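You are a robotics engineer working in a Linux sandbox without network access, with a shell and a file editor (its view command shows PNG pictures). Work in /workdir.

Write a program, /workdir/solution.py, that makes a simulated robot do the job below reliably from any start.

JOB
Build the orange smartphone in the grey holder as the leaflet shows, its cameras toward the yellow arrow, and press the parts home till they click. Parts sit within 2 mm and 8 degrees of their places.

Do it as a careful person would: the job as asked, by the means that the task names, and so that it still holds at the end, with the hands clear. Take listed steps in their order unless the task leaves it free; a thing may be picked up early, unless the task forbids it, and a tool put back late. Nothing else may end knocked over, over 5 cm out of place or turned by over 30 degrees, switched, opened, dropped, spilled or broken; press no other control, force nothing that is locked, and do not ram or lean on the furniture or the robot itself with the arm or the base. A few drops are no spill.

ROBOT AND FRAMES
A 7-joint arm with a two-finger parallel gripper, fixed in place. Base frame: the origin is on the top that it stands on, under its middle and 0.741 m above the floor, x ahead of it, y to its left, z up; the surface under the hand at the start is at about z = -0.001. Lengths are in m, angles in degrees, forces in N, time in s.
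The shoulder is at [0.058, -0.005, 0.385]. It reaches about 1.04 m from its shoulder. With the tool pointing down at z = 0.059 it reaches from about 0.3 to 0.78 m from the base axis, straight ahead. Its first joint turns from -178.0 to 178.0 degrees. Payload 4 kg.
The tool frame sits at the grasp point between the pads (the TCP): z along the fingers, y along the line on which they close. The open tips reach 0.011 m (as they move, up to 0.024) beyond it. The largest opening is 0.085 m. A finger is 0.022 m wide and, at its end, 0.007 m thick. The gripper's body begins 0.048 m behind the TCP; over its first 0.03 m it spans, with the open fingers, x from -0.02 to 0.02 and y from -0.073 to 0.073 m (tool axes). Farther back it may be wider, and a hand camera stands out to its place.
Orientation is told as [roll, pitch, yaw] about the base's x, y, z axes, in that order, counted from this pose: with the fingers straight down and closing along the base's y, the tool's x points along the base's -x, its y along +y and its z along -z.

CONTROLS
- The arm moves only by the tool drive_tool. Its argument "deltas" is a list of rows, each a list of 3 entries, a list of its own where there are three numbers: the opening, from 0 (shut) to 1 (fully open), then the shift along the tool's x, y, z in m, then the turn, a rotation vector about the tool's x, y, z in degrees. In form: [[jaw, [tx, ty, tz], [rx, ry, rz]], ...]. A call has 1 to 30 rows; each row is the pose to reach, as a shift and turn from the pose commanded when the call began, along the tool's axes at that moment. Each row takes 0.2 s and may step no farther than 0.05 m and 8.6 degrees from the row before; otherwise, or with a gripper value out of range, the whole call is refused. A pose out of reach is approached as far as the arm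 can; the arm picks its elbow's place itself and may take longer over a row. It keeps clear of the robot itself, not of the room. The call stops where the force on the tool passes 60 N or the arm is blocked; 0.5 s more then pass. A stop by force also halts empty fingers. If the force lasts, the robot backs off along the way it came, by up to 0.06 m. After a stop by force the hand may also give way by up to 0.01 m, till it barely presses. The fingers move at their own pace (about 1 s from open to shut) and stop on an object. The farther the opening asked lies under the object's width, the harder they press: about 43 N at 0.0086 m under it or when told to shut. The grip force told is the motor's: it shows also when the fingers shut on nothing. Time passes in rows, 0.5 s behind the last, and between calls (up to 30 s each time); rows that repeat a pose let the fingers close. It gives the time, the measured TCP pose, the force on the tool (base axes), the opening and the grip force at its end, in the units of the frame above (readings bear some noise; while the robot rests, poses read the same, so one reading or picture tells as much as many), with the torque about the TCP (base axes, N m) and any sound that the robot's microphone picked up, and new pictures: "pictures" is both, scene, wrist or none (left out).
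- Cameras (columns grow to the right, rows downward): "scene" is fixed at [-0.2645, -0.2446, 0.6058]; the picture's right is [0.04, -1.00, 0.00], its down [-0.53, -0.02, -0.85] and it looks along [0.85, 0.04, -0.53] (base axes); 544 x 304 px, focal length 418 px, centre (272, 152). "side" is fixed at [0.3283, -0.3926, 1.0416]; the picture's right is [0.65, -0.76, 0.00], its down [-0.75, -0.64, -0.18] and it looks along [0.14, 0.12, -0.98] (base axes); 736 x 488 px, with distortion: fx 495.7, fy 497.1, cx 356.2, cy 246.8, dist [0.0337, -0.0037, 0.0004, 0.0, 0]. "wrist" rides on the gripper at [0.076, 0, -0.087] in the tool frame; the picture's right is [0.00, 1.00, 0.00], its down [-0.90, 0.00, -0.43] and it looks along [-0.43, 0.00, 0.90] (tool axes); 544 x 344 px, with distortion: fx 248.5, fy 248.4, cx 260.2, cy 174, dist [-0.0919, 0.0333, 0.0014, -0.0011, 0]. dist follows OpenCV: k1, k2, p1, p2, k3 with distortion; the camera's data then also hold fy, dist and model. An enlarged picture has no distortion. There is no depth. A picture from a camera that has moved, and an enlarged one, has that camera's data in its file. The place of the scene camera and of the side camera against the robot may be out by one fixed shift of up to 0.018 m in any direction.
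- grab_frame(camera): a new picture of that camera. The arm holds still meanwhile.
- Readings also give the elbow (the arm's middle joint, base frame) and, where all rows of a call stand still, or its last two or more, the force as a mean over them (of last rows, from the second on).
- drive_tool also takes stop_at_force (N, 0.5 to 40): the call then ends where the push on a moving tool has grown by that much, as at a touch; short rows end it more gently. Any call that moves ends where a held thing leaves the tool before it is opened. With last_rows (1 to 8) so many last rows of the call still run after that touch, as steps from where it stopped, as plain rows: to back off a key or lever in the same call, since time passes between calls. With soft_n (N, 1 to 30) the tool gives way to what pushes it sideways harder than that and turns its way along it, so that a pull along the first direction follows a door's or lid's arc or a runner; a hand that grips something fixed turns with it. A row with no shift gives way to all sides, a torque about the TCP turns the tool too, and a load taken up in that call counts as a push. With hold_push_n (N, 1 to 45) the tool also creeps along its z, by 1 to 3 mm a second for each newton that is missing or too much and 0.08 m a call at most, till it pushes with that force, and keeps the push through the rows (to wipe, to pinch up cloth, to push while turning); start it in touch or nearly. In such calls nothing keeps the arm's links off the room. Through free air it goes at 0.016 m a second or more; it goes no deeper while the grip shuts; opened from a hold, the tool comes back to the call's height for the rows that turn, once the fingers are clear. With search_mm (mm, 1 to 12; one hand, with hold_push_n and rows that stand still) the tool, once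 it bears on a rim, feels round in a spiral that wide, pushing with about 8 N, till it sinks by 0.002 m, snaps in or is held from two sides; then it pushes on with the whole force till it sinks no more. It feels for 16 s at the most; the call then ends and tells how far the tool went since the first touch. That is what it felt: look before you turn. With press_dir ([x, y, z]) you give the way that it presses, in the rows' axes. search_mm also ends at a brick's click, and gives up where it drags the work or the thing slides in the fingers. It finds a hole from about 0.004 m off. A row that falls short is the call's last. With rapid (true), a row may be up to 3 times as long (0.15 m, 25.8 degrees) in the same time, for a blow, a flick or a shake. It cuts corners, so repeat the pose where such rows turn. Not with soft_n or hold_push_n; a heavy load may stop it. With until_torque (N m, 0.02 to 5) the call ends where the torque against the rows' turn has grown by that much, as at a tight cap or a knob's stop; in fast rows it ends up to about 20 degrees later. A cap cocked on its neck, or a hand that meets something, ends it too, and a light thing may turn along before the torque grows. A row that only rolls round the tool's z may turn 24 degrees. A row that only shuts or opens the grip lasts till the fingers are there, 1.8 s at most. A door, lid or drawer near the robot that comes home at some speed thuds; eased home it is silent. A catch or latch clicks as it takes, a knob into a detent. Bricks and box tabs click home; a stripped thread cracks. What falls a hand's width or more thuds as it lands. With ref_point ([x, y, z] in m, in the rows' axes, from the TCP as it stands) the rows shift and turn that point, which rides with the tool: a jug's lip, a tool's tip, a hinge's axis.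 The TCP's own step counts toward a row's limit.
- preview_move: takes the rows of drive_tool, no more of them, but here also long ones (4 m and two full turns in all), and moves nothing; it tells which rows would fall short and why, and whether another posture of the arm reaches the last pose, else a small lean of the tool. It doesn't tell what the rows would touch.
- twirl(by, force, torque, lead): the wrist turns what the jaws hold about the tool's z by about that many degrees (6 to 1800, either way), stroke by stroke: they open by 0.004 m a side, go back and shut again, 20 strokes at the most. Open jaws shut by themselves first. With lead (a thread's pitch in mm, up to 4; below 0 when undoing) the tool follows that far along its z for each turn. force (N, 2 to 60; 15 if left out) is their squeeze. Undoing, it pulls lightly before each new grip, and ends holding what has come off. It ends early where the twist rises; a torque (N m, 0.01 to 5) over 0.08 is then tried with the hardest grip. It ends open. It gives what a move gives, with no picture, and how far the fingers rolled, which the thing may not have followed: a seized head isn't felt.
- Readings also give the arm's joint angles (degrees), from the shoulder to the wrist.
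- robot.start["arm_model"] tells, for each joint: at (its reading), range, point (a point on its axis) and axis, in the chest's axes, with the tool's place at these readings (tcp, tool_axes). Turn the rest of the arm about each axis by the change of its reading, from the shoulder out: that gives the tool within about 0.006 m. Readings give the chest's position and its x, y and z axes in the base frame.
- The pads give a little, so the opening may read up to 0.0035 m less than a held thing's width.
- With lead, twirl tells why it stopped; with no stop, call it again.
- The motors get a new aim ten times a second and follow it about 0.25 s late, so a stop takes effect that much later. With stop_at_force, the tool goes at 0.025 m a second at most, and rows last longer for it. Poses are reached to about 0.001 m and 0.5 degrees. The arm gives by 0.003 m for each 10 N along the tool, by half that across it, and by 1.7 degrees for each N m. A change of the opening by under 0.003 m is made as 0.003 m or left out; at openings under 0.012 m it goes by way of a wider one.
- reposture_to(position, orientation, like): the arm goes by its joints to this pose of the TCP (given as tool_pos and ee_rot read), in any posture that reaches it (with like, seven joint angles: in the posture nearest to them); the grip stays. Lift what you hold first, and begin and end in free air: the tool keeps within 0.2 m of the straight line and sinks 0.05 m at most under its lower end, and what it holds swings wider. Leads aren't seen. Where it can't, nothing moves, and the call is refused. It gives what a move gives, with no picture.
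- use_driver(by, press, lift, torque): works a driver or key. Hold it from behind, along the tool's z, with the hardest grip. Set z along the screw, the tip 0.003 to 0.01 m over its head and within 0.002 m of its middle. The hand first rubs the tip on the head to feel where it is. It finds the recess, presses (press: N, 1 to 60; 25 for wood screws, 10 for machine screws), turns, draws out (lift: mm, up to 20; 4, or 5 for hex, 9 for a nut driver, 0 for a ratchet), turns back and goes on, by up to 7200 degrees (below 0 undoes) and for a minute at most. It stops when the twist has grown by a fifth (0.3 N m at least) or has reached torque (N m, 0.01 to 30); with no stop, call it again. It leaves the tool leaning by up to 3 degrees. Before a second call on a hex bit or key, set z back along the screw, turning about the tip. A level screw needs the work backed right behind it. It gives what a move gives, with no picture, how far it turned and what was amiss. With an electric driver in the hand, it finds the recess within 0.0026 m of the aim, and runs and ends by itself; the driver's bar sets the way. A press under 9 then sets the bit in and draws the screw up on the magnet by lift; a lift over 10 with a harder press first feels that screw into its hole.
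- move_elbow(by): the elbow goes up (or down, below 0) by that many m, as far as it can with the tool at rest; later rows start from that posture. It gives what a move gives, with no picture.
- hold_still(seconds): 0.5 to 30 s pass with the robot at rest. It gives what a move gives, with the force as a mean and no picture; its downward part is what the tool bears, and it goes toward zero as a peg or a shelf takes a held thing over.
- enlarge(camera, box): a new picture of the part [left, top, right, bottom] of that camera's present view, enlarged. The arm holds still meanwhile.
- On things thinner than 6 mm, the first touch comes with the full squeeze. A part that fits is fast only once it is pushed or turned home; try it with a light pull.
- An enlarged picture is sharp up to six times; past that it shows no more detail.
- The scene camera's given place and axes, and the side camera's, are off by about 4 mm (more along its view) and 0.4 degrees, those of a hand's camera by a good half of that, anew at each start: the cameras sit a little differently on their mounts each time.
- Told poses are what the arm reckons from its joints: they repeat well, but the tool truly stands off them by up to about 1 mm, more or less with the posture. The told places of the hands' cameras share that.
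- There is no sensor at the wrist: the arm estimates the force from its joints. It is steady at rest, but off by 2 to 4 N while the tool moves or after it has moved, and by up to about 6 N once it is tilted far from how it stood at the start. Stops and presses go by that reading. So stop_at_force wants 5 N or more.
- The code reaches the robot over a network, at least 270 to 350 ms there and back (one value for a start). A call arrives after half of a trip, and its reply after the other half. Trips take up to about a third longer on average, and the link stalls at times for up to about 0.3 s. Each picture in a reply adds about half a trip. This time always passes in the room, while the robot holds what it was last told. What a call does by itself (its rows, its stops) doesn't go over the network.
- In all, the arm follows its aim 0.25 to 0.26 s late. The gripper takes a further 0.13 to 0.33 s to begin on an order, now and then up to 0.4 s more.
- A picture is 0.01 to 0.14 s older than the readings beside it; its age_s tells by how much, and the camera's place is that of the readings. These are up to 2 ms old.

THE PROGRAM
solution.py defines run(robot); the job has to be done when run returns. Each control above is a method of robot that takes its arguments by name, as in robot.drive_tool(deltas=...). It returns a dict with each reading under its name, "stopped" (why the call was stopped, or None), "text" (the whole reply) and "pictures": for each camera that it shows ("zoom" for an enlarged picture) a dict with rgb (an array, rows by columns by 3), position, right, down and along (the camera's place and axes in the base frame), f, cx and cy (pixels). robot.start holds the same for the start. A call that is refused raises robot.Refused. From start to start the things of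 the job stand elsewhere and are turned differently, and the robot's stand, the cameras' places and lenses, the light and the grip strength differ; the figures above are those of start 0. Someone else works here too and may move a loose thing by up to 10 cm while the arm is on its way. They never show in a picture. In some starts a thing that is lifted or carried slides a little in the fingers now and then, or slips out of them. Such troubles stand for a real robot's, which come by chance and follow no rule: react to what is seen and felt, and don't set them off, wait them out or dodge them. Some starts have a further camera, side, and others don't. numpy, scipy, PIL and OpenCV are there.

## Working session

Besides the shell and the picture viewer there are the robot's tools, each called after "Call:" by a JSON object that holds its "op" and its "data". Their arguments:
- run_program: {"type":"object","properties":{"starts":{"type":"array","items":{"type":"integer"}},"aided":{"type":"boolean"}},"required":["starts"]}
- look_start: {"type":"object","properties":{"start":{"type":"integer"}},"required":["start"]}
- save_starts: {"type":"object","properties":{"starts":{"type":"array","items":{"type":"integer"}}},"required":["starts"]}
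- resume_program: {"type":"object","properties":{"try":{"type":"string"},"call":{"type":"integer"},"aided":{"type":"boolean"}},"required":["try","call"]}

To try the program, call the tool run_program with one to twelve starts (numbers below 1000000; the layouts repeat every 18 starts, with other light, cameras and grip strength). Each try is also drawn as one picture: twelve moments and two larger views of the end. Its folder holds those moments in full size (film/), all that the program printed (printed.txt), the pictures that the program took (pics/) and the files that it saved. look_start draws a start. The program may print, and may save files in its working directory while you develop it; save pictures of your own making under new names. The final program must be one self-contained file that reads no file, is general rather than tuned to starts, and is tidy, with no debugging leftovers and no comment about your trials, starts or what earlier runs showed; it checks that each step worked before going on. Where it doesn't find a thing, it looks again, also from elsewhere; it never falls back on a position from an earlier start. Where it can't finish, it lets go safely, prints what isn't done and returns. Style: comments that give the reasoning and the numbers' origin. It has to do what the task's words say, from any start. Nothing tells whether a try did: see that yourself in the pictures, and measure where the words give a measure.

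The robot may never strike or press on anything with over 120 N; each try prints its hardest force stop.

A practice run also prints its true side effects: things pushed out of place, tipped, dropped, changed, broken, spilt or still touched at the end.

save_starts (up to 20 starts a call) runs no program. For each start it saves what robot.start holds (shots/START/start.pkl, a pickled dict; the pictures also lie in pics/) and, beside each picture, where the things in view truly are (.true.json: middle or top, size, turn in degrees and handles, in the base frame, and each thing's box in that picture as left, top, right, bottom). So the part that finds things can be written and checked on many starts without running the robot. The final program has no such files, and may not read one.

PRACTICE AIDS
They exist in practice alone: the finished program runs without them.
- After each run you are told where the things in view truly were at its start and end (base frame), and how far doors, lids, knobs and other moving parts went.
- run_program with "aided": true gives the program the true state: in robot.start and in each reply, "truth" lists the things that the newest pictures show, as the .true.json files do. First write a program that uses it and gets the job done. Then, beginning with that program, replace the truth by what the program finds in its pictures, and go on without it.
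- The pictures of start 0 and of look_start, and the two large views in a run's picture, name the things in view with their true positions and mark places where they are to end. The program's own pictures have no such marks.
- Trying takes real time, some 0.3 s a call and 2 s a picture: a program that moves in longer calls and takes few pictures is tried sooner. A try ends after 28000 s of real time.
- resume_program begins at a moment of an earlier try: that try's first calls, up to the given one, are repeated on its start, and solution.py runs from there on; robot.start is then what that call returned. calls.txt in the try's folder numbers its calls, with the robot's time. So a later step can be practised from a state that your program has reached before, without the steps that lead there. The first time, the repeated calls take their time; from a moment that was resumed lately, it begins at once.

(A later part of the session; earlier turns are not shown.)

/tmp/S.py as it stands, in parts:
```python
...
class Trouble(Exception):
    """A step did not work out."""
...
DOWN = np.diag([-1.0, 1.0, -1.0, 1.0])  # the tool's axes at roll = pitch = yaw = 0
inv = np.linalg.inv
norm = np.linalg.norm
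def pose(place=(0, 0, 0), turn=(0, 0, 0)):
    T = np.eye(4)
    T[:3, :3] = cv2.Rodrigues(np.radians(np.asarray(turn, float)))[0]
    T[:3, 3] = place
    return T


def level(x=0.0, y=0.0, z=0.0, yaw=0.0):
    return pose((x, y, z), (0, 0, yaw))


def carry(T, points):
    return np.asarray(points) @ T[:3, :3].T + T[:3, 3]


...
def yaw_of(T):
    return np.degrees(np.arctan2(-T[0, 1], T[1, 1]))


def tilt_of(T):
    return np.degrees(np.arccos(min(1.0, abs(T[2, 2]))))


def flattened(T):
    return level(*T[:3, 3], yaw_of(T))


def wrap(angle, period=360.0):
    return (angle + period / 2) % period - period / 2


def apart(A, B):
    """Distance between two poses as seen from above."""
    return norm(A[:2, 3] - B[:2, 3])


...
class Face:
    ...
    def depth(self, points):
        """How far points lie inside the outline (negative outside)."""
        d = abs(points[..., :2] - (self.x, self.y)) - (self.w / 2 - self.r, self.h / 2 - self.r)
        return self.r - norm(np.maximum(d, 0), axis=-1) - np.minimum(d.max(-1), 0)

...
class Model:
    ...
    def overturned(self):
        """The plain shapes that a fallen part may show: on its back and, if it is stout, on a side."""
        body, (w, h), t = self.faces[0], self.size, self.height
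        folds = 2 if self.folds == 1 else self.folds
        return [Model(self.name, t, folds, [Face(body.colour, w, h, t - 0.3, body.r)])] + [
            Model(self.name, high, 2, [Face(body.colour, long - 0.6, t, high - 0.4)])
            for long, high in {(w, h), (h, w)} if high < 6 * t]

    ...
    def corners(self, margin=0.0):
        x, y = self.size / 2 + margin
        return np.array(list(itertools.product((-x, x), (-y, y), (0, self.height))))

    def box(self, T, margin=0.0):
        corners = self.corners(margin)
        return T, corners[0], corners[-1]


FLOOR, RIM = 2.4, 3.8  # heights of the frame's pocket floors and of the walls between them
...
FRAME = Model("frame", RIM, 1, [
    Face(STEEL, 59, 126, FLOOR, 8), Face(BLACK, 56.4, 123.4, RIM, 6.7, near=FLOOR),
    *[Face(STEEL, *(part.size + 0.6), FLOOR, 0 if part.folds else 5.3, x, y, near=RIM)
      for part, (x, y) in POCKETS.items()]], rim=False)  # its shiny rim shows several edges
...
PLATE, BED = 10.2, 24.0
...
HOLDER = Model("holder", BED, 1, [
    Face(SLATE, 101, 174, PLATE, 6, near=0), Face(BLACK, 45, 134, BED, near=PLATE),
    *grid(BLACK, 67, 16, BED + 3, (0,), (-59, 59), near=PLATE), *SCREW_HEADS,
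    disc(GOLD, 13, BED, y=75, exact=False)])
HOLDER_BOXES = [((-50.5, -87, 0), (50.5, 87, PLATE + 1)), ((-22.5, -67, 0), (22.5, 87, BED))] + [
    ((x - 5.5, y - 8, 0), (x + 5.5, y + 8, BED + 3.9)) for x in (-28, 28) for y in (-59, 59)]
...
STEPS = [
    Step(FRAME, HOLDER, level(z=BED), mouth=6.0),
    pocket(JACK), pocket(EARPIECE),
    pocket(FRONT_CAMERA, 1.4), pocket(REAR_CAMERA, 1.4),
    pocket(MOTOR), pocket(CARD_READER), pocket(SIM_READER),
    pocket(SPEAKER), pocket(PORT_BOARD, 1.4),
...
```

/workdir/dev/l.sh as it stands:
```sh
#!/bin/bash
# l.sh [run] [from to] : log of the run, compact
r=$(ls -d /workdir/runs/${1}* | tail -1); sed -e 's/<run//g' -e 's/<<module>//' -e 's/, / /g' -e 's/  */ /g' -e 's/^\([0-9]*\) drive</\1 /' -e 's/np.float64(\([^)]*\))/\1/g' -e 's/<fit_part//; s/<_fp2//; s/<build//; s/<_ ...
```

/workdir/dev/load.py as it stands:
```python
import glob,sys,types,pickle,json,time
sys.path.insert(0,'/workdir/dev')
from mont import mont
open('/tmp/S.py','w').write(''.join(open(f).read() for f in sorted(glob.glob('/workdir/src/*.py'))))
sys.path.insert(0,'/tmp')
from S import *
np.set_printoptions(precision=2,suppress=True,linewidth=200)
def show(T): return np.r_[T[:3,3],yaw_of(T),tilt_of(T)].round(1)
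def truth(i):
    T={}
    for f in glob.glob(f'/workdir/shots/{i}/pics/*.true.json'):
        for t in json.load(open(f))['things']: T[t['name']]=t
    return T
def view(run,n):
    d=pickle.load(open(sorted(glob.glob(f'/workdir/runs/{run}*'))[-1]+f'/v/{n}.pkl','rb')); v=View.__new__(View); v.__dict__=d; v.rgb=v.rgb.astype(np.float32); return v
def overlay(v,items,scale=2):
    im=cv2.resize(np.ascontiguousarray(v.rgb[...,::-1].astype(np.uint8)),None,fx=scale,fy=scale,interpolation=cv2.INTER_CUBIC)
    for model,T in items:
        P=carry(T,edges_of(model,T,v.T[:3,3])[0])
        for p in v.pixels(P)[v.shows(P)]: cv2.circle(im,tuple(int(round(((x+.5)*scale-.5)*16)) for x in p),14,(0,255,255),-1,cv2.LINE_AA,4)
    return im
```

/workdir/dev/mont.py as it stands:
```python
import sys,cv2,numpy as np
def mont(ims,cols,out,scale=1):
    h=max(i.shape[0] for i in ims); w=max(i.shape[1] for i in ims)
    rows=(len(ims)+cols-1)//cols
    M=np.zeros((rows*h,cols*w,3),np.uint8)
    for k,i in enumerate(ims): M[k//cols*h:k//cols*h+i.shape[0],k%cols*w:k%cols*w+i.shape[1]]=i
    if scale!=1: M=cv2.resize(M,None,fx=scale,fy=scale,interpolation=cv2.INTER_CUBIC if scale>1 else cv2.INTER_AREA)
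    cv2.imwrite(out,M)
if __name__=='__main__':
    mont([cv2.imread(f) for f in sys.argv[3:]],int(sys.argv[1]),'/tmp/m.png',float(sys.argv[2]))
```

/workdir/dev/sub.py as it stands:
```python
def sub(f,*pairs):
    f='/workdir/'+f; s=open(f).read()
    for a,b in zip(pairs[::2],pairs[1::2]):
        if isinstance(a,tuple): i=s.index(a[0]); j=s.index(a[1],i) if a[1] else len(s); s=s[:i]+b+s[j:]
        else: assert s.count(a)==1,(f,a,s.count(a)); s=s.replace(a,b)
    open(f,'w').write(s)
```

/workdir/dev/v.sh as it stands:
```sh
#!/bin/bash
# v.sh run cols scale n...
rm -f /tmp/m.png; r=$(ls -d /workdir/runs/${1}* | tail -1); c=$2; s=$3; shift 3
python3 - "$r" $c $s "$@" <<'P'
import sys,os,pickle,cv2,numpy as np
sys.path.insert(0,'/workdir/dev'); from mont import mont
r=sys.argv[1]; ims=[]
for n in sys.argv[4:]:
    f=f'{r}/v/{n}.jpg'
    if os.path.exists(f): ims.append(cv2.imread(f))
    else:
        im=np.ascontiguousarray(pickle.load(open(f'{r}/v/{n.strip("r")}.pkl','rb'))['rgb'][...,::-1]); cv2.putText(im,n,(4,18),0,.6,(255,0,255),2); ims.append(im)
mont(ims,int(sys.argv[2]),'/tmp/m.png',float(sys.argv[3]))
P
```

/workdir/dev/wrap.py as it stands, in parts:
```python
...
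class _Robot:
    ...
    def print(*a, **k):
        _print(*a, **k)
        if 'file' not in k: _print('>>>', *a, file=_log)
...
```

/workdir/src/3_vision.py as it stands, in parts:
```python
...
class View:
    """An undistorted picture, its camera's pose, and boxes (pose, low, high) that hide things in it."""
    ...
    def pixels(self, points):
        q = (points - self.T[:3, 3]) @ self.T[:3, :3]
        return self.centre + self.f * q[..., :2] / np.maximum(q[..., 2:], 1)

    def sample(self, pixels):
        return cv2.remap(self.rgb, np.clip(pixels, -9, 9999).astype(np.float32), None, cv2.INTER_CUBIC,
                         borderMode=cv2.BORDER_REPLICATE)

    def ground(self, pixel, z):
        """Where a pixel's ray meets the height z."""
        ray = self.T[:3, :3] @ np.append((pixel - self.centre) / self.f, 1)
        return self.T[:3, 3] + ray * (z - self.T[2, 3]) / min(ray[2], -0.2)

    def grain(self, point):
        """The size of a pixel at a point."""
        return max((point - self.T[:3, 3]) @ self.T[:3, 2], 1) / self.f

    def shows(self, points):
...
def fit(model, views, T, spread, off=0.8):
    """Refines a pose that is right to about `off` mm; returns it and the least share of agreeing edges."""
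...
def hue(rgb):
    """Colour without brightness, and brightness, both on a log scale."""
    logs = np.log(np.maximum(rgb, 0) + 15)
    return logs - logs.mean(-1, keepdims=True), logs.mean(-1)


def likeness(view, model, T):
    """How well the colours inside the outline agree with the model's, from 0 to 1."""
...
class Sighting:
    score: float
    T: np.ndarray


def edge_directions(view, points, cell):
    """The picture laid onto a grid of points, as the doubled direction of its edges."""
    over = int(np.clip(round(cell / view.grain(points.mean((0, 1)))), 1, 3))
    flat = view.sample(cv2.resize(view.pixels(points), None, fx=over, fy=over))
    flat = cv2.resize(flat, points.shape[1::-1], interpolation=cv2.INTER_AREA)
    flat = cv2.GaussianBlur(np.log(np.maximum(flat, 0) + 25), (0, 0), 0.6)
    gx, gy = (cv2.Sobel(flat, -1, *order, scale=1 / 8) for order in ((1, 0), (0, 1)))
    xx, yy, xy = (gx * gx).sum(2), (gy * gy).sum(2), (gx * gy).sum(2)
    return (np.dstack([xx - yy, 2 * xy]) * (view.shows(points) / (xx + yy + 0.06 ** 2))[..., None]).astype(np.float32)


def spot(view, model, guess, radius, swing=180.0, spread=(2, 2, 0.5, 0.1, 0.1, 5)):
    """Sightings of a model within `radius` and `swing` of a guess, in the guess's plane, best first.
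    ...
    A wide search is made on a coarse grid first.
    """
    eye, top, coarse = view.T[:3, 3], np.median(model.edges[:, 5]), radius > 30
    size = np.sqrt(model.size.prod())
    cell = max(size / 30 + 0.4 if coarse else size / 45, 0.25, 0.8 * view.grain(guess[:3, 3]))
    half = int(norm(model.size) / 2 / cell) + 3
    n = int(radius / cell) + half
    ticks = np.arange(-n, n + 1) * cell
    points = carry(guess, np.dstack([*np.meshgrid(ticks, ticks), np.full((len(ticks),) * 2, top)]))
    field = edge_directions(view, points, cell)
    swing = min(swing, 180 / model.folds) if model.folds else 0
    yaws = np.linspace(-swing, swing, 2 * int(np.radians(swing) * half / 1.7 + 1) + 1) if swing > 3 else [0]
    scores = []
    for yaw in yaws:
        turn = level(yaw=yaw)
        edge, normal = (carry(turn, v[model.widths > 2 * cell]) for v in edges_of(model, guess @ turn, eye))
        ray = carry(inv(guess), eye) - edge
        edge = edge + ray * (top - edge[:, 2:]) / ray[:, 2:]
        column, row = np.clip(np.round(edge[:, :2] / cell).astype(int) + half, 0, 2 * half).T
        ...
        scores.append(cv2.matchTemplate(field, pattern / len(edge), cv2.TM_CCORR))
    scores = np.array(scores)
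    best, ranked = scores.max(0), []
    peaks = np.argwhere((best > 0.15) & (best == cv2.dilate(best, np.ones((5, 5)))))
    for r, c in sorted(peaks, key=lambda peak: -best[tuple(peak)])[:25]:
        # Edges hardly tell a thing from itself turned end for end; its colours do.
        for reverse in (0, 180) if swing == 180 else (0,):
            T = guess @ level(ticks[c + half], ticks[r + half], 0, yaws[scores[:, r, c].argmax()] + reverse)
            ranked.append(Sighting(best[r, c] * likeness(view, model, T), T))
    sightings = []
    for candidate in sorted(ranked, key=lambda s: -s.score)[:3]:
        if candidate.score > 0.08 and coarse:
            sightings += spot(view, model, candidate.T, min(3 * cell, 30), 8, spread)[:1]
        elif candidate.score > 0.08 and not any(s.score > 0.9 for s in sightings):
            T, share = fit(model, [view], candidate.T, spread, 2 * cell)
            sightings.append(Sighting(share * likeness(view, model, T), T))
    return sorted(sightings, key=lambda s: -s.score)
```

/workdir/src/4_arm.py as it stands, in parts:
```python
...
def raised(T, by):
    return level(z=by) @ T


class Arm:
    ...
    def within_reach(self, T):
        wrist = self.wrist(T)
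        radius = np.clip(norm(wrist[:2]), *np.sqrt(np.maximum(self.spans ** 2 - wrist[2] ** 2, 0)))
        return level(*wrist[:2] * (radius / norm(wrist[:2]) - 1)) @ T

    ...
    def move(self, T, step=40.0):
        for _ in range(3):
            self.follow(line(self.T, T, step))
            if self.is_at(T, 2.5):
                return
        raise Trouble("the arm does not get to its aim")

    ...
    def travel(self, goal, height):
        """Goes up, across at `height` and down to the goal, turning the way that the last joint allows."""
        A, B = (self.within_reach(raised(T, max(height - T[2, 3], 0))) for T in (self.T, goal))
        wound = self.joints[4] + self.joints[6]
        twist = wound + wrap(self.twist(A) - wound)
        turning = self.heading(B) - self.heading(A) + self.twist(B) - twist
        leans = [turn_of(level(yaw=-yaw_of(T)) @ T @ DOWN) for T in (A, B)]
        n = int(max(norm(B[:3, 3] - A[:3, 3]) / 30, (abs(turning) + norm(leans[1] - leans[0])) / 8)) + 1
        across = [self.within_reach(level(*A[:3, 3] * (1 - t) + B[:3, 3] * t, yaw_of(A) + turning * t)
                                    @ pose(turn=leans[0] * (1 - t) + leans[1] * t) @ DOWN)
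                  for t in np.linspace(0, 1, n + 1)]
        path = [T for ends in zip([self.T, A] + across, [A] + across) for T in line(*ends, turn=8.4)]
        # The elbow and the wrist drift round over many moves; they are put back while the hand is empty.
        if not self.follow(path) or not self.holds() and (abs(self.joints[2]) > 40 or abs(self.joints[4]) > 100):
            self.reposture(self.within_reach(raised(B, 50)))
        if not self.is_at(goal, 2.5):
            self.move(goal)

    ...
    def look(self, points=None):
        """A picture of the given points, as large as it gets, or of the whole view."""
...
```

```bash
cd /workdir && sed -i 's/| tail -1)/| head -1)/' dev/l.sh dev/v.sh && sed -i "s/{run}\*'))\[-1\]/{run}*'))[0]/" dev/load.py && dev/l.sh 029_start1 38 50 | cut -c1-170; dev/l.sh 029_start1 93 93 | head -3; echo; dev/l.sh 029_start2 143 162 | cut -c1-170; dev/l.sh 029_start16 150 158 | cut -c1-170
```

```text
38 look<prepare<_prep2 {box: [0 0 544 344]}
 # spot holder 38 [(0.84 [525.04 -227.61 -5.53 -56.64 0.05]) (0.36 [510.23 -237.31 -5.54 -56.58 0.03])] 0.0s
 # RES ====== frame call 38 real 54
 # RES plan frame 0 [407.05 -133.21 4.57 -43.88 0.0] (w 59.0 yaw -90 shift 0.0 lean 0 foot -1.5 turn 0 doubts 0)
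39 follow<travel<travel 15 t 69.6 [406.3 -133.5 66.6] [0.1 0.0 -134.0] F [0.8 0.2 -0.9] o 85.1 0.0 [-31 46 -14 121 38 17 31] 
40 look<examine<pick {box: [77 45 432 270]}
 # spot frame 40 [(0.89 [407.37 -133.54 4.82 -43.96 0.39]) (0.37 [407.41 -133.57 3.43 136.14 1.66])] 0.2s
 # spot frame 40 [(0.89 [407.37 -133.54 4.82 -43.96 0.39]) (0.4 [407.27 -133.67 4.11 136.11 0.72])] 0.2s
 # fit examine frame [40] [407.4 -133.5 4.94 -43.96 0.25] d [-0. 0.05 0.12] [-0.25 -0.02 -0. ] share 1.00
 # RES plan frame 0 [407.4 -133.5 4.94 -43.96 0.0] (w 59.0 yaw -90 shift 0.0 lean 0 foot -1.5 turn 0 doubts 0)
41 follow<pick 7 t 72.8 [407.9 -133.5 26.3] [0.1 0.0 -134.0] F [-0.5 -0.7 -0.3] o 64.0 0.0 
42 touch<pick 22 {stop_at_force: 6.0} t 76.6 [407.8 -133.8 15.8] [0.0 0.0 -134.0] F [-1.3 0.8 0.4] o 64.0 0.3 row 15 
 # fit pick frame [40] [407.47 -133.42 5.17 -43.95 0.15] d [-0.01 -0.01 -0. ] [-0.15 -0.01 0. ] share 0.99
43 jog<settle<pick 6 t 78.7 [407.5 -133.6 22.7] [0.1 0.0 -134.0] F [-0.5 -0.3 -1.3] o 64.0 0.0 
44 grip<pick 1 t 80.2 [407.6 -133.5 22.9] [-0.1 -0.2 -133.9] F [-0.1 0.3 -2.3] o 61.2 0.1 
45 grip<pick 1 t 81.9 [407.8 -133.6 23.1] [-0.2 -0.2 -134.0] F [0.2 0.5 -0.4] o 58.8 37.2 
46 pick 9 t 83.8 [407.1 -133.7 62.1] [-0.1 -0.3 -133.9] F [-1.2 0.2 0.6] o 47.9 0.0 row 6: the held thing left the tool; th 
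>>> the arm stopped in row 6: the held thing left the tool; the commanded pose is now the measured one; trying again
47 follow<move<recover 4 t 85.5 [407.1 -133.6 74.0] [-0.1 -0.2 -133.9] F [0.2 -1.0 -0.5] o 51.1 0.1 
 # RES ====== frame call 47 real 70
48 follow<travel<oversee 13 t 89.0 [407.4 -133.6 310.0] [0.1 -0.2 -111.3] F [1.2 -0.1 -0.7] o 0.0 27.9 [-54 20 -43 107 16 59 73] 
49 follow<reposture<travel 5 t 90.8 [407.5 -133.3 360.2] [0.1 -0.2 -111.3] F [-0.3 -0.1 -1.5] o 0.0 28.0 [-57 17 -46 101 13 68 76] 
50 reposture<travel<oversee<survey 0 t 94.4 [407.1 -133.3 360.3] [-0.1 -0.2 -111.1] F [0.2 -0.3 -1.0] o 0.0 28.0 [-12 12 10 102 -2 66 92] 
93 look<survey<g<search {box: [229 0 544 199]}
 # RES survey 93 missing [] cpu 18
 # RES plan frame 1 [674.39 -822.11 -8.75 -146.53 0.0] None

143 look<look_down_on<audit {box: [159 37 358 163]}
 # RES ====== orange cover call 143 real 220
 # RES plan orange cover 0 [958.85 146.7 -9.22 -95.58 0.0] (w 59.0 yaw -90 shift 22.0 lean 35 foot 0.3 turn None doubts 1)
144 follow<travel<travel 28 t 280.9 [888.5 155.2 73.8] [0.1 30.2 -159.5] F [1.4 -0.5 -0.8] o 85.1 0.0 [10 76 8 40 -22 35 24] 
145 follow<travel<travel 7 t 283.1 [929.3 149.8 63.2] [0.0 34.9 174.5] F [0.9 -0.2 -2.6] o 85.1 0.0 [20 85 33 27 -25 38 -16] 
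146 look<examine<pick {box: [88 91 429 307]}
 # spot orange cover 146 [(0.92 [960.15 149.65 -7.89 -95.56 0.23])] 0.2s
 # spot orange cover 146 [(0.92 [960.15 149.65 -7.89 -95.56 0.23])] 0.2s
 # spot orange cover 146 [(0.92 [960.15 149.65 -7.89 -95.56 0.25])] 0.2s
 # fit examine orange cover [146] [960.12 149.64 -7.92 -95.56 0.05] d [ 0.01 -0.03 -0.02] [-0.04 0.01 0. ] share 0.98
 # RES plan orange cover 0 [960.12 149.64 -7.92 -95.56 0.0] (w 59.0 yaw -90 shift 44.0 lean 30 foot 0.3 turn None doubts 1)
147 follow<travel<travel 6 t 286.3 [910.1 154.3 64.8] [-0.1 30.2 174.4] F [0.0 -0.2 -0.4] o 85.1 0.1 [20 84 32 27 -25 44 -15] 
148 look<examine<pick {box: [90 53 427 266]}
 # spot orange cover 148 [(0.9 [960.17 149.51 -7.5 -95.62 0.39]) (0.71 [960.13 149.52 -7.57 84.39 0.19])] 0.2s
 # spot orange cover 148 [(0.9 [960.17 149.51 -7.5 -95.62 0.39]) (0.71 [960.13 149.52 -7.57 84.39 0.2])] 0.2s
 # spot orange cover 148 [(0.9 [960.17 149.51 -7.5 -95.61 0.39]) (0.71 [960.13 149.52 -7.57 84.39 0.2])] 0.2s
 # fit examine orange cover [148] [960.12 149.52 -7.61 -95.61 0.09] d [-0. -0.05 -0.11] [-0.09 -0.01 0. ] share 0.98
 # RES plan orange cover 0 [960.12 149.52 -7.61 -95.61 0.0] (w 59.0 yaw -90 shift 44.0 lean 30 foot 0.3 turn None doubts 1)
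149 follow<pick 7 t 289.8 [909.3 154.3 18.5] [0.2 29.8 174.5] F [1.3 -1.3 -0.9] o 64.4 0.0 
150 touch<pick 22 {stop_at_force: 6.0} t 293.4 [909.9 154.6 12.6] [0.0 29.8 174.4] F [1.6 -1.7 -1.1] o 64.4 0.7 row 13 
 # fit pick orange cover [148] [960.16 149.51 -7.87 -95.61 0.0] d [ 0. -0. 0.] [ 0. -0. 0.] share 0.97
151 jog<settle<pick 6 t 295.6 [909.4 154.0 14.4] [0.2 29.8 174.5] F [2.9 -2.2 -1.0] o 64.4 0.0 
152 jog<settle<pick 8 t 298.1 [909.8 154.2 14.3] [-0.1 30.0 174.1] F [2.0 -1.2 -1.8] o 64.4 0.1 
153 grip<pick 1 t 299.7 [909.8 154.1 14.2] [-0.1 30.0 174.1] F [1.9 -1.1 -1.7] o 60.4 0.0 
154 grip<pick 1 t 300.9 [910.1 154.3 15.2] [0.0 30.1 174.2] F [2.4 -1.6 0.5] o 50.3 0.3 
>>> the fingers missed the orange cover; trying again
155 grip<recover 1 t 302.3 [909.2 154.8 13.8] [0.0 30.0 174.2] F [1.7 -1.0 -2.0] o 64.4 0.1 
156 follow<move<recover 5 t 304.2 [909.2 154.5 64.7] [0.0 30.1 174.2] F [2.3 -0.8 -1.3] o 64.4 0.0 
 # RES ====== orange cover call 156 real 237
 # RES plan orange cover 0 [960.16 149.51 -7.87 -95.61 0.0] (w 59.0 yaw -90 shift 22.0 lean 40 foot 0.3 turn None doubts 1)
157 follow<travel<travel 7 t 307.2 [930.1 152.9 64.0] [-0.1 39.8 174.1] F [1.1 -1.8 -0.8] o 85.1 0.1 [23 83 32 37 -24 27 -16] 
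158 look<examine<pick {box: [89 102 430 317]}
>>> the orange cover is not where it was; trying again
 # RES ====== orange cover call 158 real 240
159 follow<travel<oversee 26 t 314.4 [720.8 109.0 309.4] [0.1 0.1 99.6] F [0.3 0.6 -2.0] o 0.0 35.1 [18 59 36 31 -30 94 -80] 
160 look<oversee<survey {box: [0 0 544 344]}
161 look<survey<g<search {box: [0 0 315 199]}
 # RES survey 161 missing [] cpu 14
 # RES plan orange cover 1 [981.42 212.94 -6.16 -99.88 0.0] (w 59.0 yaw -90 shift 44.0 lean 66 foot 0.3 turn tip110 doubts 0)
162 follow<travel<travel 23 t 323.1 [924.4 223.6 64.4] [0.2 65.9 170.3] F [2.6 -1.0 -1.7] o 85.1 0.1 [45 98 67 49 -8 6 -76] 
150 look<look_down_on<audit {box: [160 38 360 165]}
 # RES ====== orange cover call 150 real 240
 # RES plan orange cover 0 [889.15 235.04 -19.23 22.64 0.0] None
151 follow<travel<travel 18 t 293.3 [906.4 294.1 66.2] [-0.1 40.0 -161.0] F [1.1 -0.8 1.1] o 0.0 31.9 [25 82 23 36 -38 26 18] 
152 look<examine<swing<pick {box: [219 195 454 344]}
>>> the orange cover is not where it was; trying again
 # RES ====== orange cover call 152 real 244
153 follow<travel<oversee 27 t 300.8 [705.3 182.1 309.6] [0.0 0.1 -74.0] F [1.4 1.2 0.8] o 0.0 32.2 [22 58 26 31 -22 93 97] 
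154 look<oversee<survey {box: [0 0 544 344]}
155 look<survey<g<search {box: [226 0 544 200]}
 # RES survey 155 missing [] cpu 16
 # RES plan orange cover 1 [879.11 239.34 -2.03 22.89 0.0] None
156 follow<travel<travel 21 t 307.6 [897.9 299.5 66.5] [0.1 35.0 -160.2] F [-0.5 -2.4 0.5] o 0.0 32.5 [26 84 30 28 -39 37 13] 
157 look<examine<swing<pick {box: [215 186 465 344]}
>>> the orange cover is not where it was; trying again
 # RES ====== orange cover call 157 real 254
158 follow<travel<oversee 27 t 314.9 [702.6 188.1 309.9] [0.1 0.2 -73.6] F [-0.2 -0.1 1.8] o 0.0 31.8 [24 58 30 32 -26 93 98] 
```

```bash
cd /workdir && dev/l.sh 029_start1 50 56 | cut -c1-120; dev/v.sh 029_start1 2 1 52r 53r; cp /tmp/m.png /tmp/a.png; dev/v.sh 029_start16 2 1 154r 152r; python3 -c "
import cv2,numpy as np
cv2.imwrite('/tmp/m.png',np.vstack([cv2.imread('/tmp/a.png'),cv2.imread('/tmp/m.png')]))"
```

```text
50 reposture<travel<oversee<survey 0 t 94.4 [407.1 -133.3 360.3] [-0.1 -0.2 -111.1] F [0.2 -0.3 -1.0] o 0.0 28.0 [-12 12
51 follow<move<travel 5 t 96.3 [406.3 -133.8 309.4] [0.3 0.1 -111.1] F [1.2 -0.4 0.0] o 0.0 28.3 [-13 15 10 109 -3 56 94
52 look<oversee<survey {box: [0 0 544 344]}
53 look<survey<g<search {box: [99 0 414 199]}
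54 look<survey<g<search {box: [141 0 434 184]}
55 look<survey<g<search {box: [0 0 315 199]}
56 look<survey<g<search {box: [204 19 521 219]}
```

View /tmp/m.png

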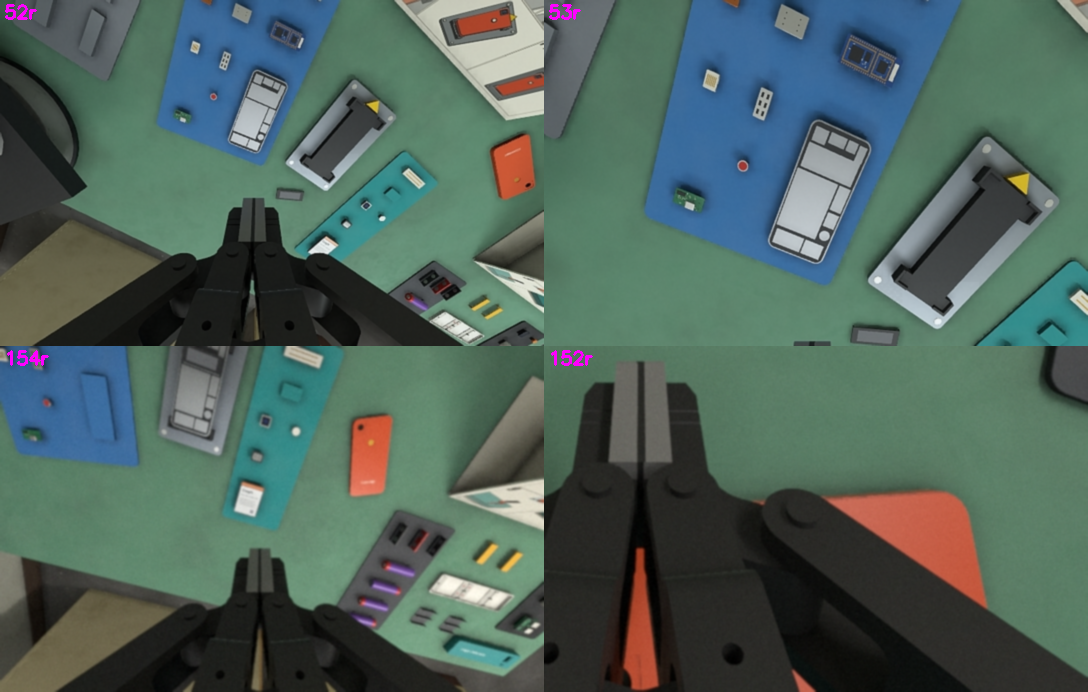

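```bash
cd /workdir && for r in runs/02[0-9]_*; do echo -n "$r picks $(grep -c '^[0-9]* drive<pick' $r/log.txt): "; grep "left the\|the held thing" $r/log.txt | grep "^[0-9]" | sed -e 's/^\([0-9]*\) drive<\([a-z_]*\)[^ ]* .* t \([0-9.]*\) .*\(row [0-9]*\).*/\1 \2 t\3 \4;/' | tr '\n' ' '; echo; done; for r in 027_start13 027_start3 027_start7 028_start3 028_start7; do echo $r; grep TEST runs/$r/log.txt | sed 's/.*TEST //; s/ the .*//; s/\[.*//' | tr '\n' ';'; echo; done
```

```text
runs/020_start7 picks 0: 
runs/021_start3 picks 0: 
runs/021_start7 picks 0: 
runs/022_start13 picks 4: 
runs/022_start3 picks 4: 186 pick t400.2 row 8; 
runs/022_start7 picks 3: 83 pick t184.4 row 6; 
runs/023_start13 picks 7: 319 settle t687.8 row 3; 
runs/023_start3 picks 3: 124 settle t276.0 row 4; 
runs/023_start7 picks 10: 
runs/024_start13 picks 19: 
runs/024_start3 picks 14: 
runs/024_start5 picks 10: 
runs/024_start7 picks 11: 407 jog t792.7 row 8; 
runs/025_start3 picks 0: 
runs/026_start13 picks 0: 
runs/026_start7 picks 0: 56 command<drive<pick<fit_part 10  t 115.2 [394.1, -125.3, 66.1] [0.1, -0.1, -144.1] F [0.1, -1.1, 0.1] o 55.2 0.1  row 7: the held thing left the tool; th  
runs/027_start13 picks 24: 359 pick t1055.1 row 6; 390 run t1146.4 row 12; 403 run t1177.1 row 6; 505 touch t1498.6 row 6; 
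runs/027_start3 picks 1: 79 run t177.7 row 28; 
runs/027_start7 picks 2: 87 run t191.8 row 10; 
runs/028_start3 picks 24: 137 run t347.4 row 7; 373 run t1081.8 row 29; 386 run t1116.3 row 19; 516 run t1508.7 row 7; 
runs/028_start7 picks 24: 109 run t256.6 row 12; 177 pick t460.7 row 9; 194 run t512.7 row 24; 511 pick t1484.2 row 6; 
runs/029_start0 picks 5: 
runs/029_start1 picks 1: 46 pick t83.8 row 6; 
runs/029_start16 picks 3: 
runs/029_start2 picks 5: 
runs/029_start4 picks 4: 
runs/029_start8 picks 4: 
027_start13
frame 3.1 3 ok ;frame 4.6 3 ok ;frame 4.6 9 ok ;earpiece 4.6 3 ok ;earpiece 4.6 9 ok ;earpiece 3.1 3 ok ;rear camera 4.6 9 ok ;rear camera 3.1 3 ok ;rear camera 4.6 3 ok ;vibration motor 3.1 3 ok ;vibration motor 4.6 3 ok ;vibration motor 4.6 9 ok ;memory card reader 4.6 3 ok ;memory card reader 4.6 9 ok ;memory card reader 3.1 3 FAIL -1;sim reader 4.6 9 ok ;sim reader 3.1 3 FAIL 0;charging port board 3.1 3 FAIL 1;main board 4.6 3 ok ;main board 4.6 9 ok ;main board 3.1 3 ok ;large shield 4.6 9 ok ;large shield 3.1 3 ok ;large shield 4.6 3 ok ;
027_start3
frame 3.1 3 FAIL 3;
027_start7
frame 3.1 3 ok ;frame 4.6 3 FAIL 0;
028_start3
battery 3.1 9 ok ;battery 4.0 9 ok ;battery 4.0 3 ok ;large shield 3.1 9 FAIL 0;main board 3.1 9 ok ;main board 4.0 9 ok ;main board 4.0 3 ok ;charging port board 3.1 9 ok ;charging port board 4.0 9 ok ;charging port board 4.0 3 ok ;loudspeaker 3.1 9 ok ;loudspeaker 4.0 9 ok ;loudspeaker 4.0 3 ok ;sim reader 3.1 9 ok ;sim reader 4.0 9 ok ;sim reader 4.0 3 FAIL 0;memory card reader 3.1 9 FAIL 0;vibration motor 3.1 9 ok ;vibration motor 4.0 9 ok ;vibration motor 4.0 3 ok ;earpiece 3.1 9 ok ;earpiece 4.0 9 ok ;earpiece 4.0 3 ok ;frame 3.1 9 FAIL 0;
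028_start7
battery 3.1 9 ok ;battery 4.0 9 ok ;battery 4.0 3 FAIL 0;large shield 3.1 9 ok ;large shield 4.0 9 ok ;large shield 4.0 3 ok ;main board 3.1 9 FAIL -1;charging port board 3.1 9 FAIL 3;loudspeaker 3.1 9 ok ;loudspeaker 4.0 9 ok ;loudspeaker 4.0 3 ok ;sim reader 3.1 9 ok ;sim reader 4.0 9 ok ;sim reader 4.0 3 ok ;memory card reader 3.1 9 ok ;memory card reader 4.0 9 ok ;memory card reader 4.0 3 ok ;vibration motor 3.1 9 ok ;vibration motor 4.0 9 ok ;vibration motor 4.0 3 ok ;earpiece 3.1 9 ok ;earpiece 4.0 9 ok ;earpiece 4.0 3 ok ;frame 3.1 9 FAIL -1;
```

```bash
cd /workdir
cat > src/5_bench.py <<'E'
# ----------------------------------------------------------------- the bench

MAT, STAND = 3.8, 7.0  # a mat's thickness, and the height of the stands that carry the parts on it
SURVEY = 310.0  # the TCP's height for looking round, above the leaflets
CARRY = 72.0  # the TCP's height above the table on the way, clear of the finished phone
TILE = 130.0  # so much of the table shows the smallest part well enough in one picture
FLAT = (2, 2, 0.01, 0.1, 0.1, 5)  # how far off the pose of a level thing at a known height may be
AFAR = (4, 4, 1.5, 0.1, 0.1, 5)  # the same for a level thing seen from high up, whose size tells little of its height
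FREE = (6, 6, 6, 8, 8, 5)  # the same for a thing that lies anyhow
# Points on the outside of the hand and its camera, and of the wrist behind them, in the tool's axes.
HULL = np.array([(105, 0, -95), (80, 25, -85), (80, -25, -85), (-40, 0, -90), (45, 0, -150), (-45, 0, -150)]
                + [(0, side * y, z) for side in (1, -1) for y, z in ((45, -20), (70, -55), (45, -150))])
WRIST = np.array([(0, y, z) for y in (-55, 55) for z in (-230, -310, -390)])
# What a wide view shows at a pixel: bare table; that or the kit's mats; that or anything that they surround.
BARE, FLOORING, LOW = range(3)


class Bench:
    """Finds things, and keeps track of where they are and where there is room."""

    def __init__(self, robot, arm):
        self.robot, self.arm = robot, arm
        self.at = {}  # the latest pose of each thing whose place is known
        self.last = {}  # where each lost part was last
        self.shapes = {}  # the shape that each part shows
        self.stands = {}  # boxes round the stands that parts were taken from
        self.mirages = []  # (part, pose) where a closer look did not find it
        self.overviews = []  # (wide view, its three masks)
        self.table = 0.0

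    def shape(self, part):
        return self.shapes.get(part, part)

    def note(self, part, shape, T):
        """The kit is laid out the way round that it goes in, so of like turns the one nearest to the holder's is taken."""
        askew = yaw_of(T) - yaw_of(self.at[HOLDER])
        self.at[part] = T @ level(yaw=(wrap(askew, 360 / shape.folds) if shape.folds else 0) - askew)
        self.shapes[part] = shape

    def lose(self, part, T):
        self.at.pop(part, None)
        self.last[part] = T

    def find_holder(self):
        """The fixed cameras suggest where the holder is and the hand's camera confirms it."""
        def suggestions():
            for camera in sorted(set(self.robot.start["pictures"]) - {"wrist"}):
                view = View(self.robot.grab_frame(camera=camera)["pictures"][camera])
                yield from (s.T for s in spot(view, HOLDER, level(450, 0, self.table), 850)[:2] if s.score > 0.3)
            for bearing, distance in itertools.product((0, -40, 40, -80, 80), (400, 650)):
                yield level(yaw=bearing) @ level(distance, 0, self.table)

        for guess in suggestions():
            for sighting in spot(self.oversee(guess[:3, 3]), HOLDER, guess, 250, spread=(5, 5, 10, 0.1, 0.1, 5)):
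                if sighting.score > 0.5:
                    self.at[HOLDER], self.table = flattened(sighting.T), sighting.T[2, 3]
                    return
        raise Trouble("the holder is not in sight")

    def oversee(self, point):
        """Takes a wide view from high above a point, or from as near to that as the arm gets."""
        arm = self.arm
        out = point[:2] - arm.shoulder[:2]
        place = arm.shoulder[:2] + out * np.clip(norm(out), 300, 670) / norm(out)
        arm.jaw = 0
        arm.travel(arm.upright(*place, SURVEY, np.copysign(90, arm.joints[6])), SURVEY)
        view = arm.look()
        # The table is the commonest colour with little red in it; the mats have still less.
        tint = hue(cv2.blur(view.rgb, (3, 3)))[0]
        cool = tint[(tint[..., 0] < -0.1) & (tint[..., 1] > tint[..., 2] + 0.08)]
        table = np.median(cool, axis=0) if len(cool) else np.array([-0.3, 0.2, 0.1])
        bare = (norm(tint - table, axis=2) < 0.11).astype(np.uint8)
        plain = cv2.morphologyEx(bare | (tint[..., 0] < table[0]), cv2.MORPH_OPEN, np.ones((5, 5)))
        masks = cv2.medianBlur(bare, 3), cv2.morphologyEx(plain, cv2.MORPH_CLOSE, np.ones((19, 19))), binary_fill_holes(plain)
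        self.overviews.append((view, masks))
        return view

    def tiles(self, near, half):
        """Enlarged pictures of the table round the holder, outward from `near`, each with the pose of its middle."""
        tiles = carry(self.at[HOLDER], [(x * TILE, y * TILE, 0) for x in range(-2, 4) for y in (-1, 0, 1)])
        tiles = [near] + [t for t in tiles if norm(t[:2] - near[:2]) > 30]
        while tiles:
            # The hand stays where it is for as long as that gives a good view of some tile.
            offsets = abs(carry(inv(self.arm.T), tiles))
            handy = (offsets[:, 0] < 55) & (offsets[:, 1] < 210) & (self.arm.T[2, 3] > SURVEY - 10)
            k = np.argmin(norm(tiles - near, axis=1) - 1000 * handy)
            tile = tiles.pop(k)
            if not handy[k]:
                self.oversee(tile)
            middle = level(*tile[:2], self.table + 6, yaw_of(self.arm.T))
            yield self.arm.look(carry(middle, [(x, y, 0) for x in (-half, half) for y in (-half, half)])), middle

    def survey(self, parts):
        """Looks over the table until each of the parts has been seen clearly."""
        best = dict.fromkeys(sorted(parts, key=lambda part: -part.size.prod()), 0.45)
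        half = TILE / 2 + 12 + 0.7 * min(part.size.max() for part in parts)
        for view, middle in self.tiles(self.at[HOLDER][:3, 3], half):
            for part in [part for part in best if best[part] < 0.8]:
                for sighting in spot(view, part, middle, half + 15, spread=AFAR):
                    T = flattened(sighting.T)
                    score = sighting.score * view.shows(carry(T, part.patches[0])).mean() * self.credit(part, part, T)
                    if score > best[part]:
                        best[part] = score
                        self.note(part, part, T)
            if min(best.values()) >= 0.8:
                return

    def credit(self, part, shape, T):
        """How far a sighting is to be believed, going by where it is."""
        point = T[None, :3, 3]
        if shape is part:
            likely = self.seen_against(point, LOW).max() > 0  # and not on a leaflet
        else:
            likely = self.seen_against(point, FLOORING).max() > 0 or apart(T, self.at[HOLDER]) < 100
        # A face of another thing may look like the part, above all like its plain back.
        twin = any(norm(carry(P, (face.x, face.y, 0))[:2] - T[:2, 3]) < 4 and 0.5 < face.w * face.h / shape.size.prod() < 2
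                   for thing, P in self.at.items() if thing is not part
                   for face in (thing.faces[:1] if shape is part else thing.faces))
        misled = sum(p is part and apart(T, P) < 5 for p, P in self.mirages)
        return likely * 0.55 ** twin * 0.85 ** misled

    def search(self, part):
        """Finds a lost part, however it lies. What might be it is enlarged and read, outward from where it was."""
        near, half = self.last.get(part, self.at[HOLDER]), TILE / 2 + 12 + 0.7 * part.size.max()
        best, read = Sighting(0.4, None, None), []
        for k, (view, middle) in enumerate(self.tiles(near[:3, 3], half)):
            on_holder = apart(middle, self.at[HOLDER]) < half + 60
            hints = [s.T for z in (0, BED)[:1 + on_holder] for shape in [part] + part.overturned
                     for s in spot(view, shape, raised(middle, z), half + 15, spread=AFAR)
                     if s.score > (0.25 if shape is part else 0.45) and self.credit(part, shape, self.land(view, s.T)) > 0.6]
            hints += [T for T in blobs(view, part, middle, half) if apart(T, self.at[HOLDER]) > 30
                      and self.credit(part, part.overturned[0], self.land(view, T)) > 0.6 and self.vacant(T[:3, 3], 2, HOLDER)]
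            for T in [self.land(view, T) for T in hints]:
                if best.score < 0.65 and not any(apart(T, P) < 6 for P in read):
                    read.append(T)
                    for sighting in self.readings(part, self.arm.look(carry(T, part.corners(16))), T, 6):
                        sighting.score *= self.credit(part, sighting.shape, sighting.T) * (1 - apart(T, near) / 2000)
                        best = max(best, sighting, key=lambda s: s.score)
            if best.score > (0.65 if k < 4 else 0.55):
                break
        if best.T is None:
            raise Trouble(f"the {part.name} is not in sight")
        self.note(part, part, flattened(best.T))  # how it lies is left to a closer look

    def land(self, view, T):
        """Moves a pose along the line of sight onto whatever is known to be there."""
        ray = [view.ground(view.pixels(T[:3, 3]), self.table + z) for z in np.arange(36, 1, -2)]
        return pose(next((p for p in ray if self.overlap(p[None], None) > 0), ray[-1]) - T[:3, 3]) @ T

    def readings(self, part, view, T, radius):
        """How a part may lie within `radius` of T, going by one picture; the likeliest way comes first."""
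        low = flattened(self.land(view, T))
        heights = {3 * round(z / 3) for z in (T[2, 3], low[2, 3], self.table + MAT + STAND)}
        places = [view.ground(view.pixels(T[:3, 3]), z) for z in heights]
        flat = [level(*place, yaw_of(T)) for place in places]
        leaning = [raised(low, 4) @ level(yaw=yaw) @ pose(turn=(0, tilt, 0)) for yaw in range(0, 360, 45)
                   for tilt in (20, 40, 58) if np.sin(np.radians(tilt)) * part.size.min() < BED]
        found = []
        # A plain shape also fits the outline of the part face up, so it has to fit much better.
        for shapes, guesses, weight in (([part], flat + [T] * int(tilt_of(T) > 3), 1), ([part], leaning, 0.9),
                                        (part.overturned, flat, 0.8)):
            if not any(s.score > 0.7 for s in found):
                found += [Sighting(s.score * weight, s.T, shape) for shape in shapes for guess in guesses
                          for s in spot(view, shape, guess, radius, spread=FREE)[:1]]
        return sorted((s for s in found if s.score > 0.4), key=lambda s: -s.score)

    def examine(self, part):
        """Measures a loose part from close by, however it lies and whatever it lies on; returns the view."""
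        arm, T = self.arm, self.at[part]
        self.lose(part, T)
        view = arm.look(carry(T, part.corners(16)))
        found = self.readings(part, view, T, 16)
        if not found:
            self.mirages.append((part, T))
            raise Trouble(f"the {part.name} is not where it was")
        T, shape = found[0].T, found[0].shape
        if shape is part and tilt_of(T) > 10 and part.size.max() < 30:
            # In one picture a small thing's tilt looks like its mirror image; a second picture tells them apart.
            here = arm.T
            arm.move(arm.within_reach(pose(45 * flattened(here)[:3, 0]) @ here))
            views = [view, arm.look(carry(T, part.corners(16)))]
            arm.move(here)
            T = max((fit(part, views, s.T, FREE, 2) for s in found[:8] if s.shape is part), key=lambda f: f[1])[0]
        # The tilt of a small thing is uncertain: it counts only if it lifts a corner noticeably.
        if np.ptp(carry(T, shape.corners())[::2, 2]) < 1.5 or tilt_of(T) < 1.5 or shape is not part:
            T = flattened(fit(shape, [view], flattened(T), (3, 3, 3, 0.1, 0.1, 3))[0])
        self.note(part, shape, T)
        if not shape.folds and tilt_of(T) > 10:  # a round part is taken across its level diameter
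            self.at[part] = T @ level(yaw=np.degrees(np.arctan2(T[2, 1], T[2, 0])))
        if shape in part.overturned[1:]:
            self.at[part] = face_forward(view, part, shape, T)
        return view

    def overlap(self, points, but):
        """How far points would have to rise to be clear of all things but one; -inf if none is under them."""
        boxes = [(self.at[HOLDER], low, high) for low, high in HOLDER_BOXES] + list(self.stands.values()) + [
            self.shape(thing).box(T, 0.3) for thing, T in self.at.items() if thing not in (HOLDER, but)]
        depths, span = [-np.inf], norm(np.ptp(points, axis=0)) + 110
        for T, low, high in boxes:
            if norm(T[:2, 3] - points[0, :2]) < span:
                q = carry(inv(T), points)
                q = q[((q[:, :2] > low[:2]) & (q[:, :2] < high[:2])).all(1)]
                sunk = T is self.at.get(FRAME) and np.max([face.depth(q) for face in FRAME.faces[2:]], 0) > 1
                depths += list(high[2] - (RIM - FLOOR) * sunk - q[:, 2])
        return max(depths)

    def vacant(self, points, margin, *but):
        """Whether points, seen from above, are `margin` clear of all known things but some."""
        return np.all([(abs(carry(inv(flattened(T)), points)[..., :2]) > self.shape(thing).size / 2 + margin).any(-1)
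                       for thing, T in self.at.items() if thing not in but], 0)

    def seen_against(self, points, layer):
        """For each wide view, 1 where it shows a point against that layer, -1 against anything else, 0 if not at all."""
        votes = []
        for view, masks in self.overviews:
            column, row = np.moveaxis(np.clip(view.pixels(points), 0, view.shape - 1).round().astype(int), -1, 0)
            votes.append(view.shows(points) * (2 * masks[layer][row, column].astype(int) - 1))
        return np.array(votes)

    def bare(self, points, but=None):
        return (self.seen_against(points, BARE).sum(0) > 0) & self.vacant(points, 3, but)

    def doubts(self, T):
        """How many points of the hand would be where the camera has not seen through to the table."""
        return (self.seen_against(carry(T, HULL), LOW).max(0) < 1).sum()

    def roomy(self, T, but):
        """Whether a hand that leans far has only low things under it, and only flooring where it comes close."""
        points = carry(T, np.vstack([HULL, WRIST]))
        below, heights = points * (1, 1, 0) + (0, 0, self.table), points[:, 2] - self.table
        return (((self.seen_against(below, LOW).max(0) > 0) | (heights > 280))
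                & ((self.seen_against(below, FLOORING).max(0) > 0) | (heights > 50))
                & (self.bare(below, but) | (heights > MAT + STAND + 10))).all()

E
cat > /tmp/e.py <<'E'
exec(open('dev/sub.py').read())
sub('src/3_vision.py',
'''    score: float
    T: np.ndarray
''','''    score: float
    T: np.ndarray
    shape: Model
''',
'likeness(view, model, T), T))\n    sightings = []','likeness(view, model, T), T, model))\n    sightings = []',
'Sighting(share * likeness(view, model, T), T)','Sighting(share * likeness(view, model, T), T, model)',
('def edge_directions','    gx, gy ='),'''def lattice(T, n, cell, z=0.0):
    """A square grid of points that reaches n cells from a pose's origin."""
    ticks = np.arange(-n, n + 1) * cell
    return carry(T, np.dstack([*np.meshgrid(ticks, ticks), np.full((len(ticks),) * 2, z)]))


def laid_flat(view, points, cell):
    """The picture laid onto a grid of points, on a log scale."""
    over = int(np.clip(round(cell / view.grain(points.mean((0, 1)))), 1, 3))
    flat = view.sample(cv2.resize(view.pixels(points), None, fx=over, fy=over))
    flat = cv2.resize(flat, points.shape[1::-1], interpolation=cv2.INTER_AREA)
    return cv2.GaussianBlur(np.log(np.maximum(flat, 0) + 25), (0, 0), 0.6)


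def edge_directions(view, points, cell):
    """The doubled direction of the picture's edges at a grid of points."""
    flat = laid_flat(view, points, cell)
''',
'''    points = carry(guess, np.dstack([*np.meshgrid(ticks, ticks), np.full((len(ticks),) * 2, top)]))
    field = edge_directions(view, points, cell)
''','''    field = edge_directions(view, lattice(guess, n, cell, top), cell)
''',
('    return sorted(sightings, key=lambda s: -s.score)',None),'''    return sorted(sightings, key=lambda s: -s.score)


def blobs(view, part, middle, half):
    """Poses of patches that stand out from what is round them and could be the part, seen from any side."""
    cell = max(part.size.min() / 15, 1)
    points = lattice(middle, int(half / cell), cell)
    flat = np.clip((laid_flat(view, points, cell) - 3.1) * 100, 0, 255).astype(np.uint8)
    odd = (norm(flat - cv2.medianBlur(flat, 45).astype(float), axis=2) > 45) & view.shows(points)
    odd = cv2.morphologyEx(odd.astype(np.uint8), cv2.MORPH_OPEN, np.ones((3, 3)))  # drops thin shadows
    _, _, sizes, centres = cv2.connectedComponentsWithStats(odd)
    return [pose(points[round(row), round(column)] - middle[:3, 3]) @ middle
            for (column, row), area in zip(centres[1:], sizes[1:, cv2.CC_STAT_AREA] * cell ** 2)
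            if 0.7 * part.size.min() * part.height < area < 3 * part.size.prod()]


def face_forward(view, part, shape, T):
    """The pose of a part that stands on a side, turned so that its face looks along +y."""
    if carry(inv(T), view.T[:3, 3])[1] < 0:
        T = T @ level(yaw=180)
    quarter = 90 * (shape.height != part.size[1])
    upright = [T @ pose((0, -part.height / 2, shape.height / 2), (-90, 0, 0)) @ level(yaw=quarter + half) for half in (0, 180)]
    face, back = (max(likeness(view, side, P) for P in upright) for side in (part, part.overturned[0]))
    return T @ level(yaw=180 * (back > face))

''')
sub('src/4_arm.py',
('        n = int(max(norm(B[:3, 3] - A[:3, 3]) / 30','        path = [T for ends'),
'''        n = int(max(norm(B[:3, 3] - A[:3, 3]) / 30, (abs(turning) + min(norm(leans[1] - leans[0]), 15)) / 8)) + 1
        shares = [(t, t) for t in np.linspace(0, 1, n + 1)]
        # A leaning hand sweeps wide, so the way is made at the lesser lean.
        if norm(leans[1] - leans[0]) > 15:
            way, lean = np.linspace(0, 1, n + 1), np.linspace(0, 1, int(norm(leans[1] - leans[0]) / 6) + 2)
            shares = ([(t, 0) for t in way] + [(1, s) for s in lean] if norm(leans[0]) < norm(leans[1])
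                      else [(0, s) for s in lean] + [(t, 1) for t in way])
        across = [self.within_reach(level(*A[:3, 3] * (1 - t) + B[:3, 3] * t, yaw_of(A) + turning * t)
                                    @ pose(turn=leans[0] * (1 - s) + leans[1] * s) @ DOWN) for t, s in shares]
''')
E
python3 /tmp/e.py; cat > /tmp/st.py <<'E'
import sys; sys.path.insert(0,'/workdir/dev')
from load import *
import re
d=pickle.load(open('/workdir/runs/024_start13/state/56.pkl','rb'))
print([f for f in sorted(glob.glob('/workdir/runs/024_start13/v/6[01]*.pkl'))])
E
python3 /tmp/st.py; dev/v.sh 024_start13 2 1 610r 611r
```

```text
['/workdir/runs/024_start13/v/607.pkl', '/workdir/runs/024_start13/v/610.pkl', '/workdir/runs/024_start13/v/611.pkl', '/workdir/runs/024_start13/v/613.pkl', '/workdir/runs/024_start13/v/615.pkl']
```

View /workdir/runs/024_start13/film/11_1420s.png

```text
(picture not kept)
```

```bash
cd /workdir && cat > /tmp/st.py <<'E'
import sys; sys.path.insert(0,'/workdir/dev')
from load import *
import re,os
R='024_start7'
d=pickle.load(open(sorted(glob.glob(f'/workdir/runs/{R}/state/*.pkl'),key=lambda f:int(os.path.basename(f)[:-4]))[0],'rb'))
ns=[int(l.split()[0]) for l in open(f'/workdir/runs/{R}/log.txt') if re.match(r'\d+ look<_look2<survey',l) and int(l.split()[0])>400]
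print(ns)
ims=[]
for s in STEPS[:10]:
    T=d['at'][s.part.name].copy(); T[2,3]=d['table']+10.8
    vs=[view(R,n) for n in ns]; vs=[v for v in vs if v.shows(carry(T,s.part.corners(3))).all()]
    if not vs: continue
    v=min(vs,key=lambda v:norm(v.T[:2,3]-T[:2,3]))
    cell=max(s.part.size.max()/150,.2)
    im=v.sample(v.pixels(lattice(T,100,cell)))[...,::-1]; im=np.ascontiguousarray(np.clip((im-im.mean((0,1)))*3+128,0,255).astype(np.uint8))
    for k in (1,.6):
        a=(s.part.size/2/cell*k).round().astype(int); 
        for sx in (1,-1):
            for sy in (1,-1): cv2.circle(im,(100+sx*a[0],100+sy*a[1]),1,(0,0,255),-1)
    ims.append(im)
mont(ims,5,'/tmp/m.png',1)
E
python3 /tmp/st.py
```

```text
[411, 412, 413, 414, 417, 418, 421, 422, 423, 426, 427, 430, 433, 436, 442, 445, 448, 451, 454]
```

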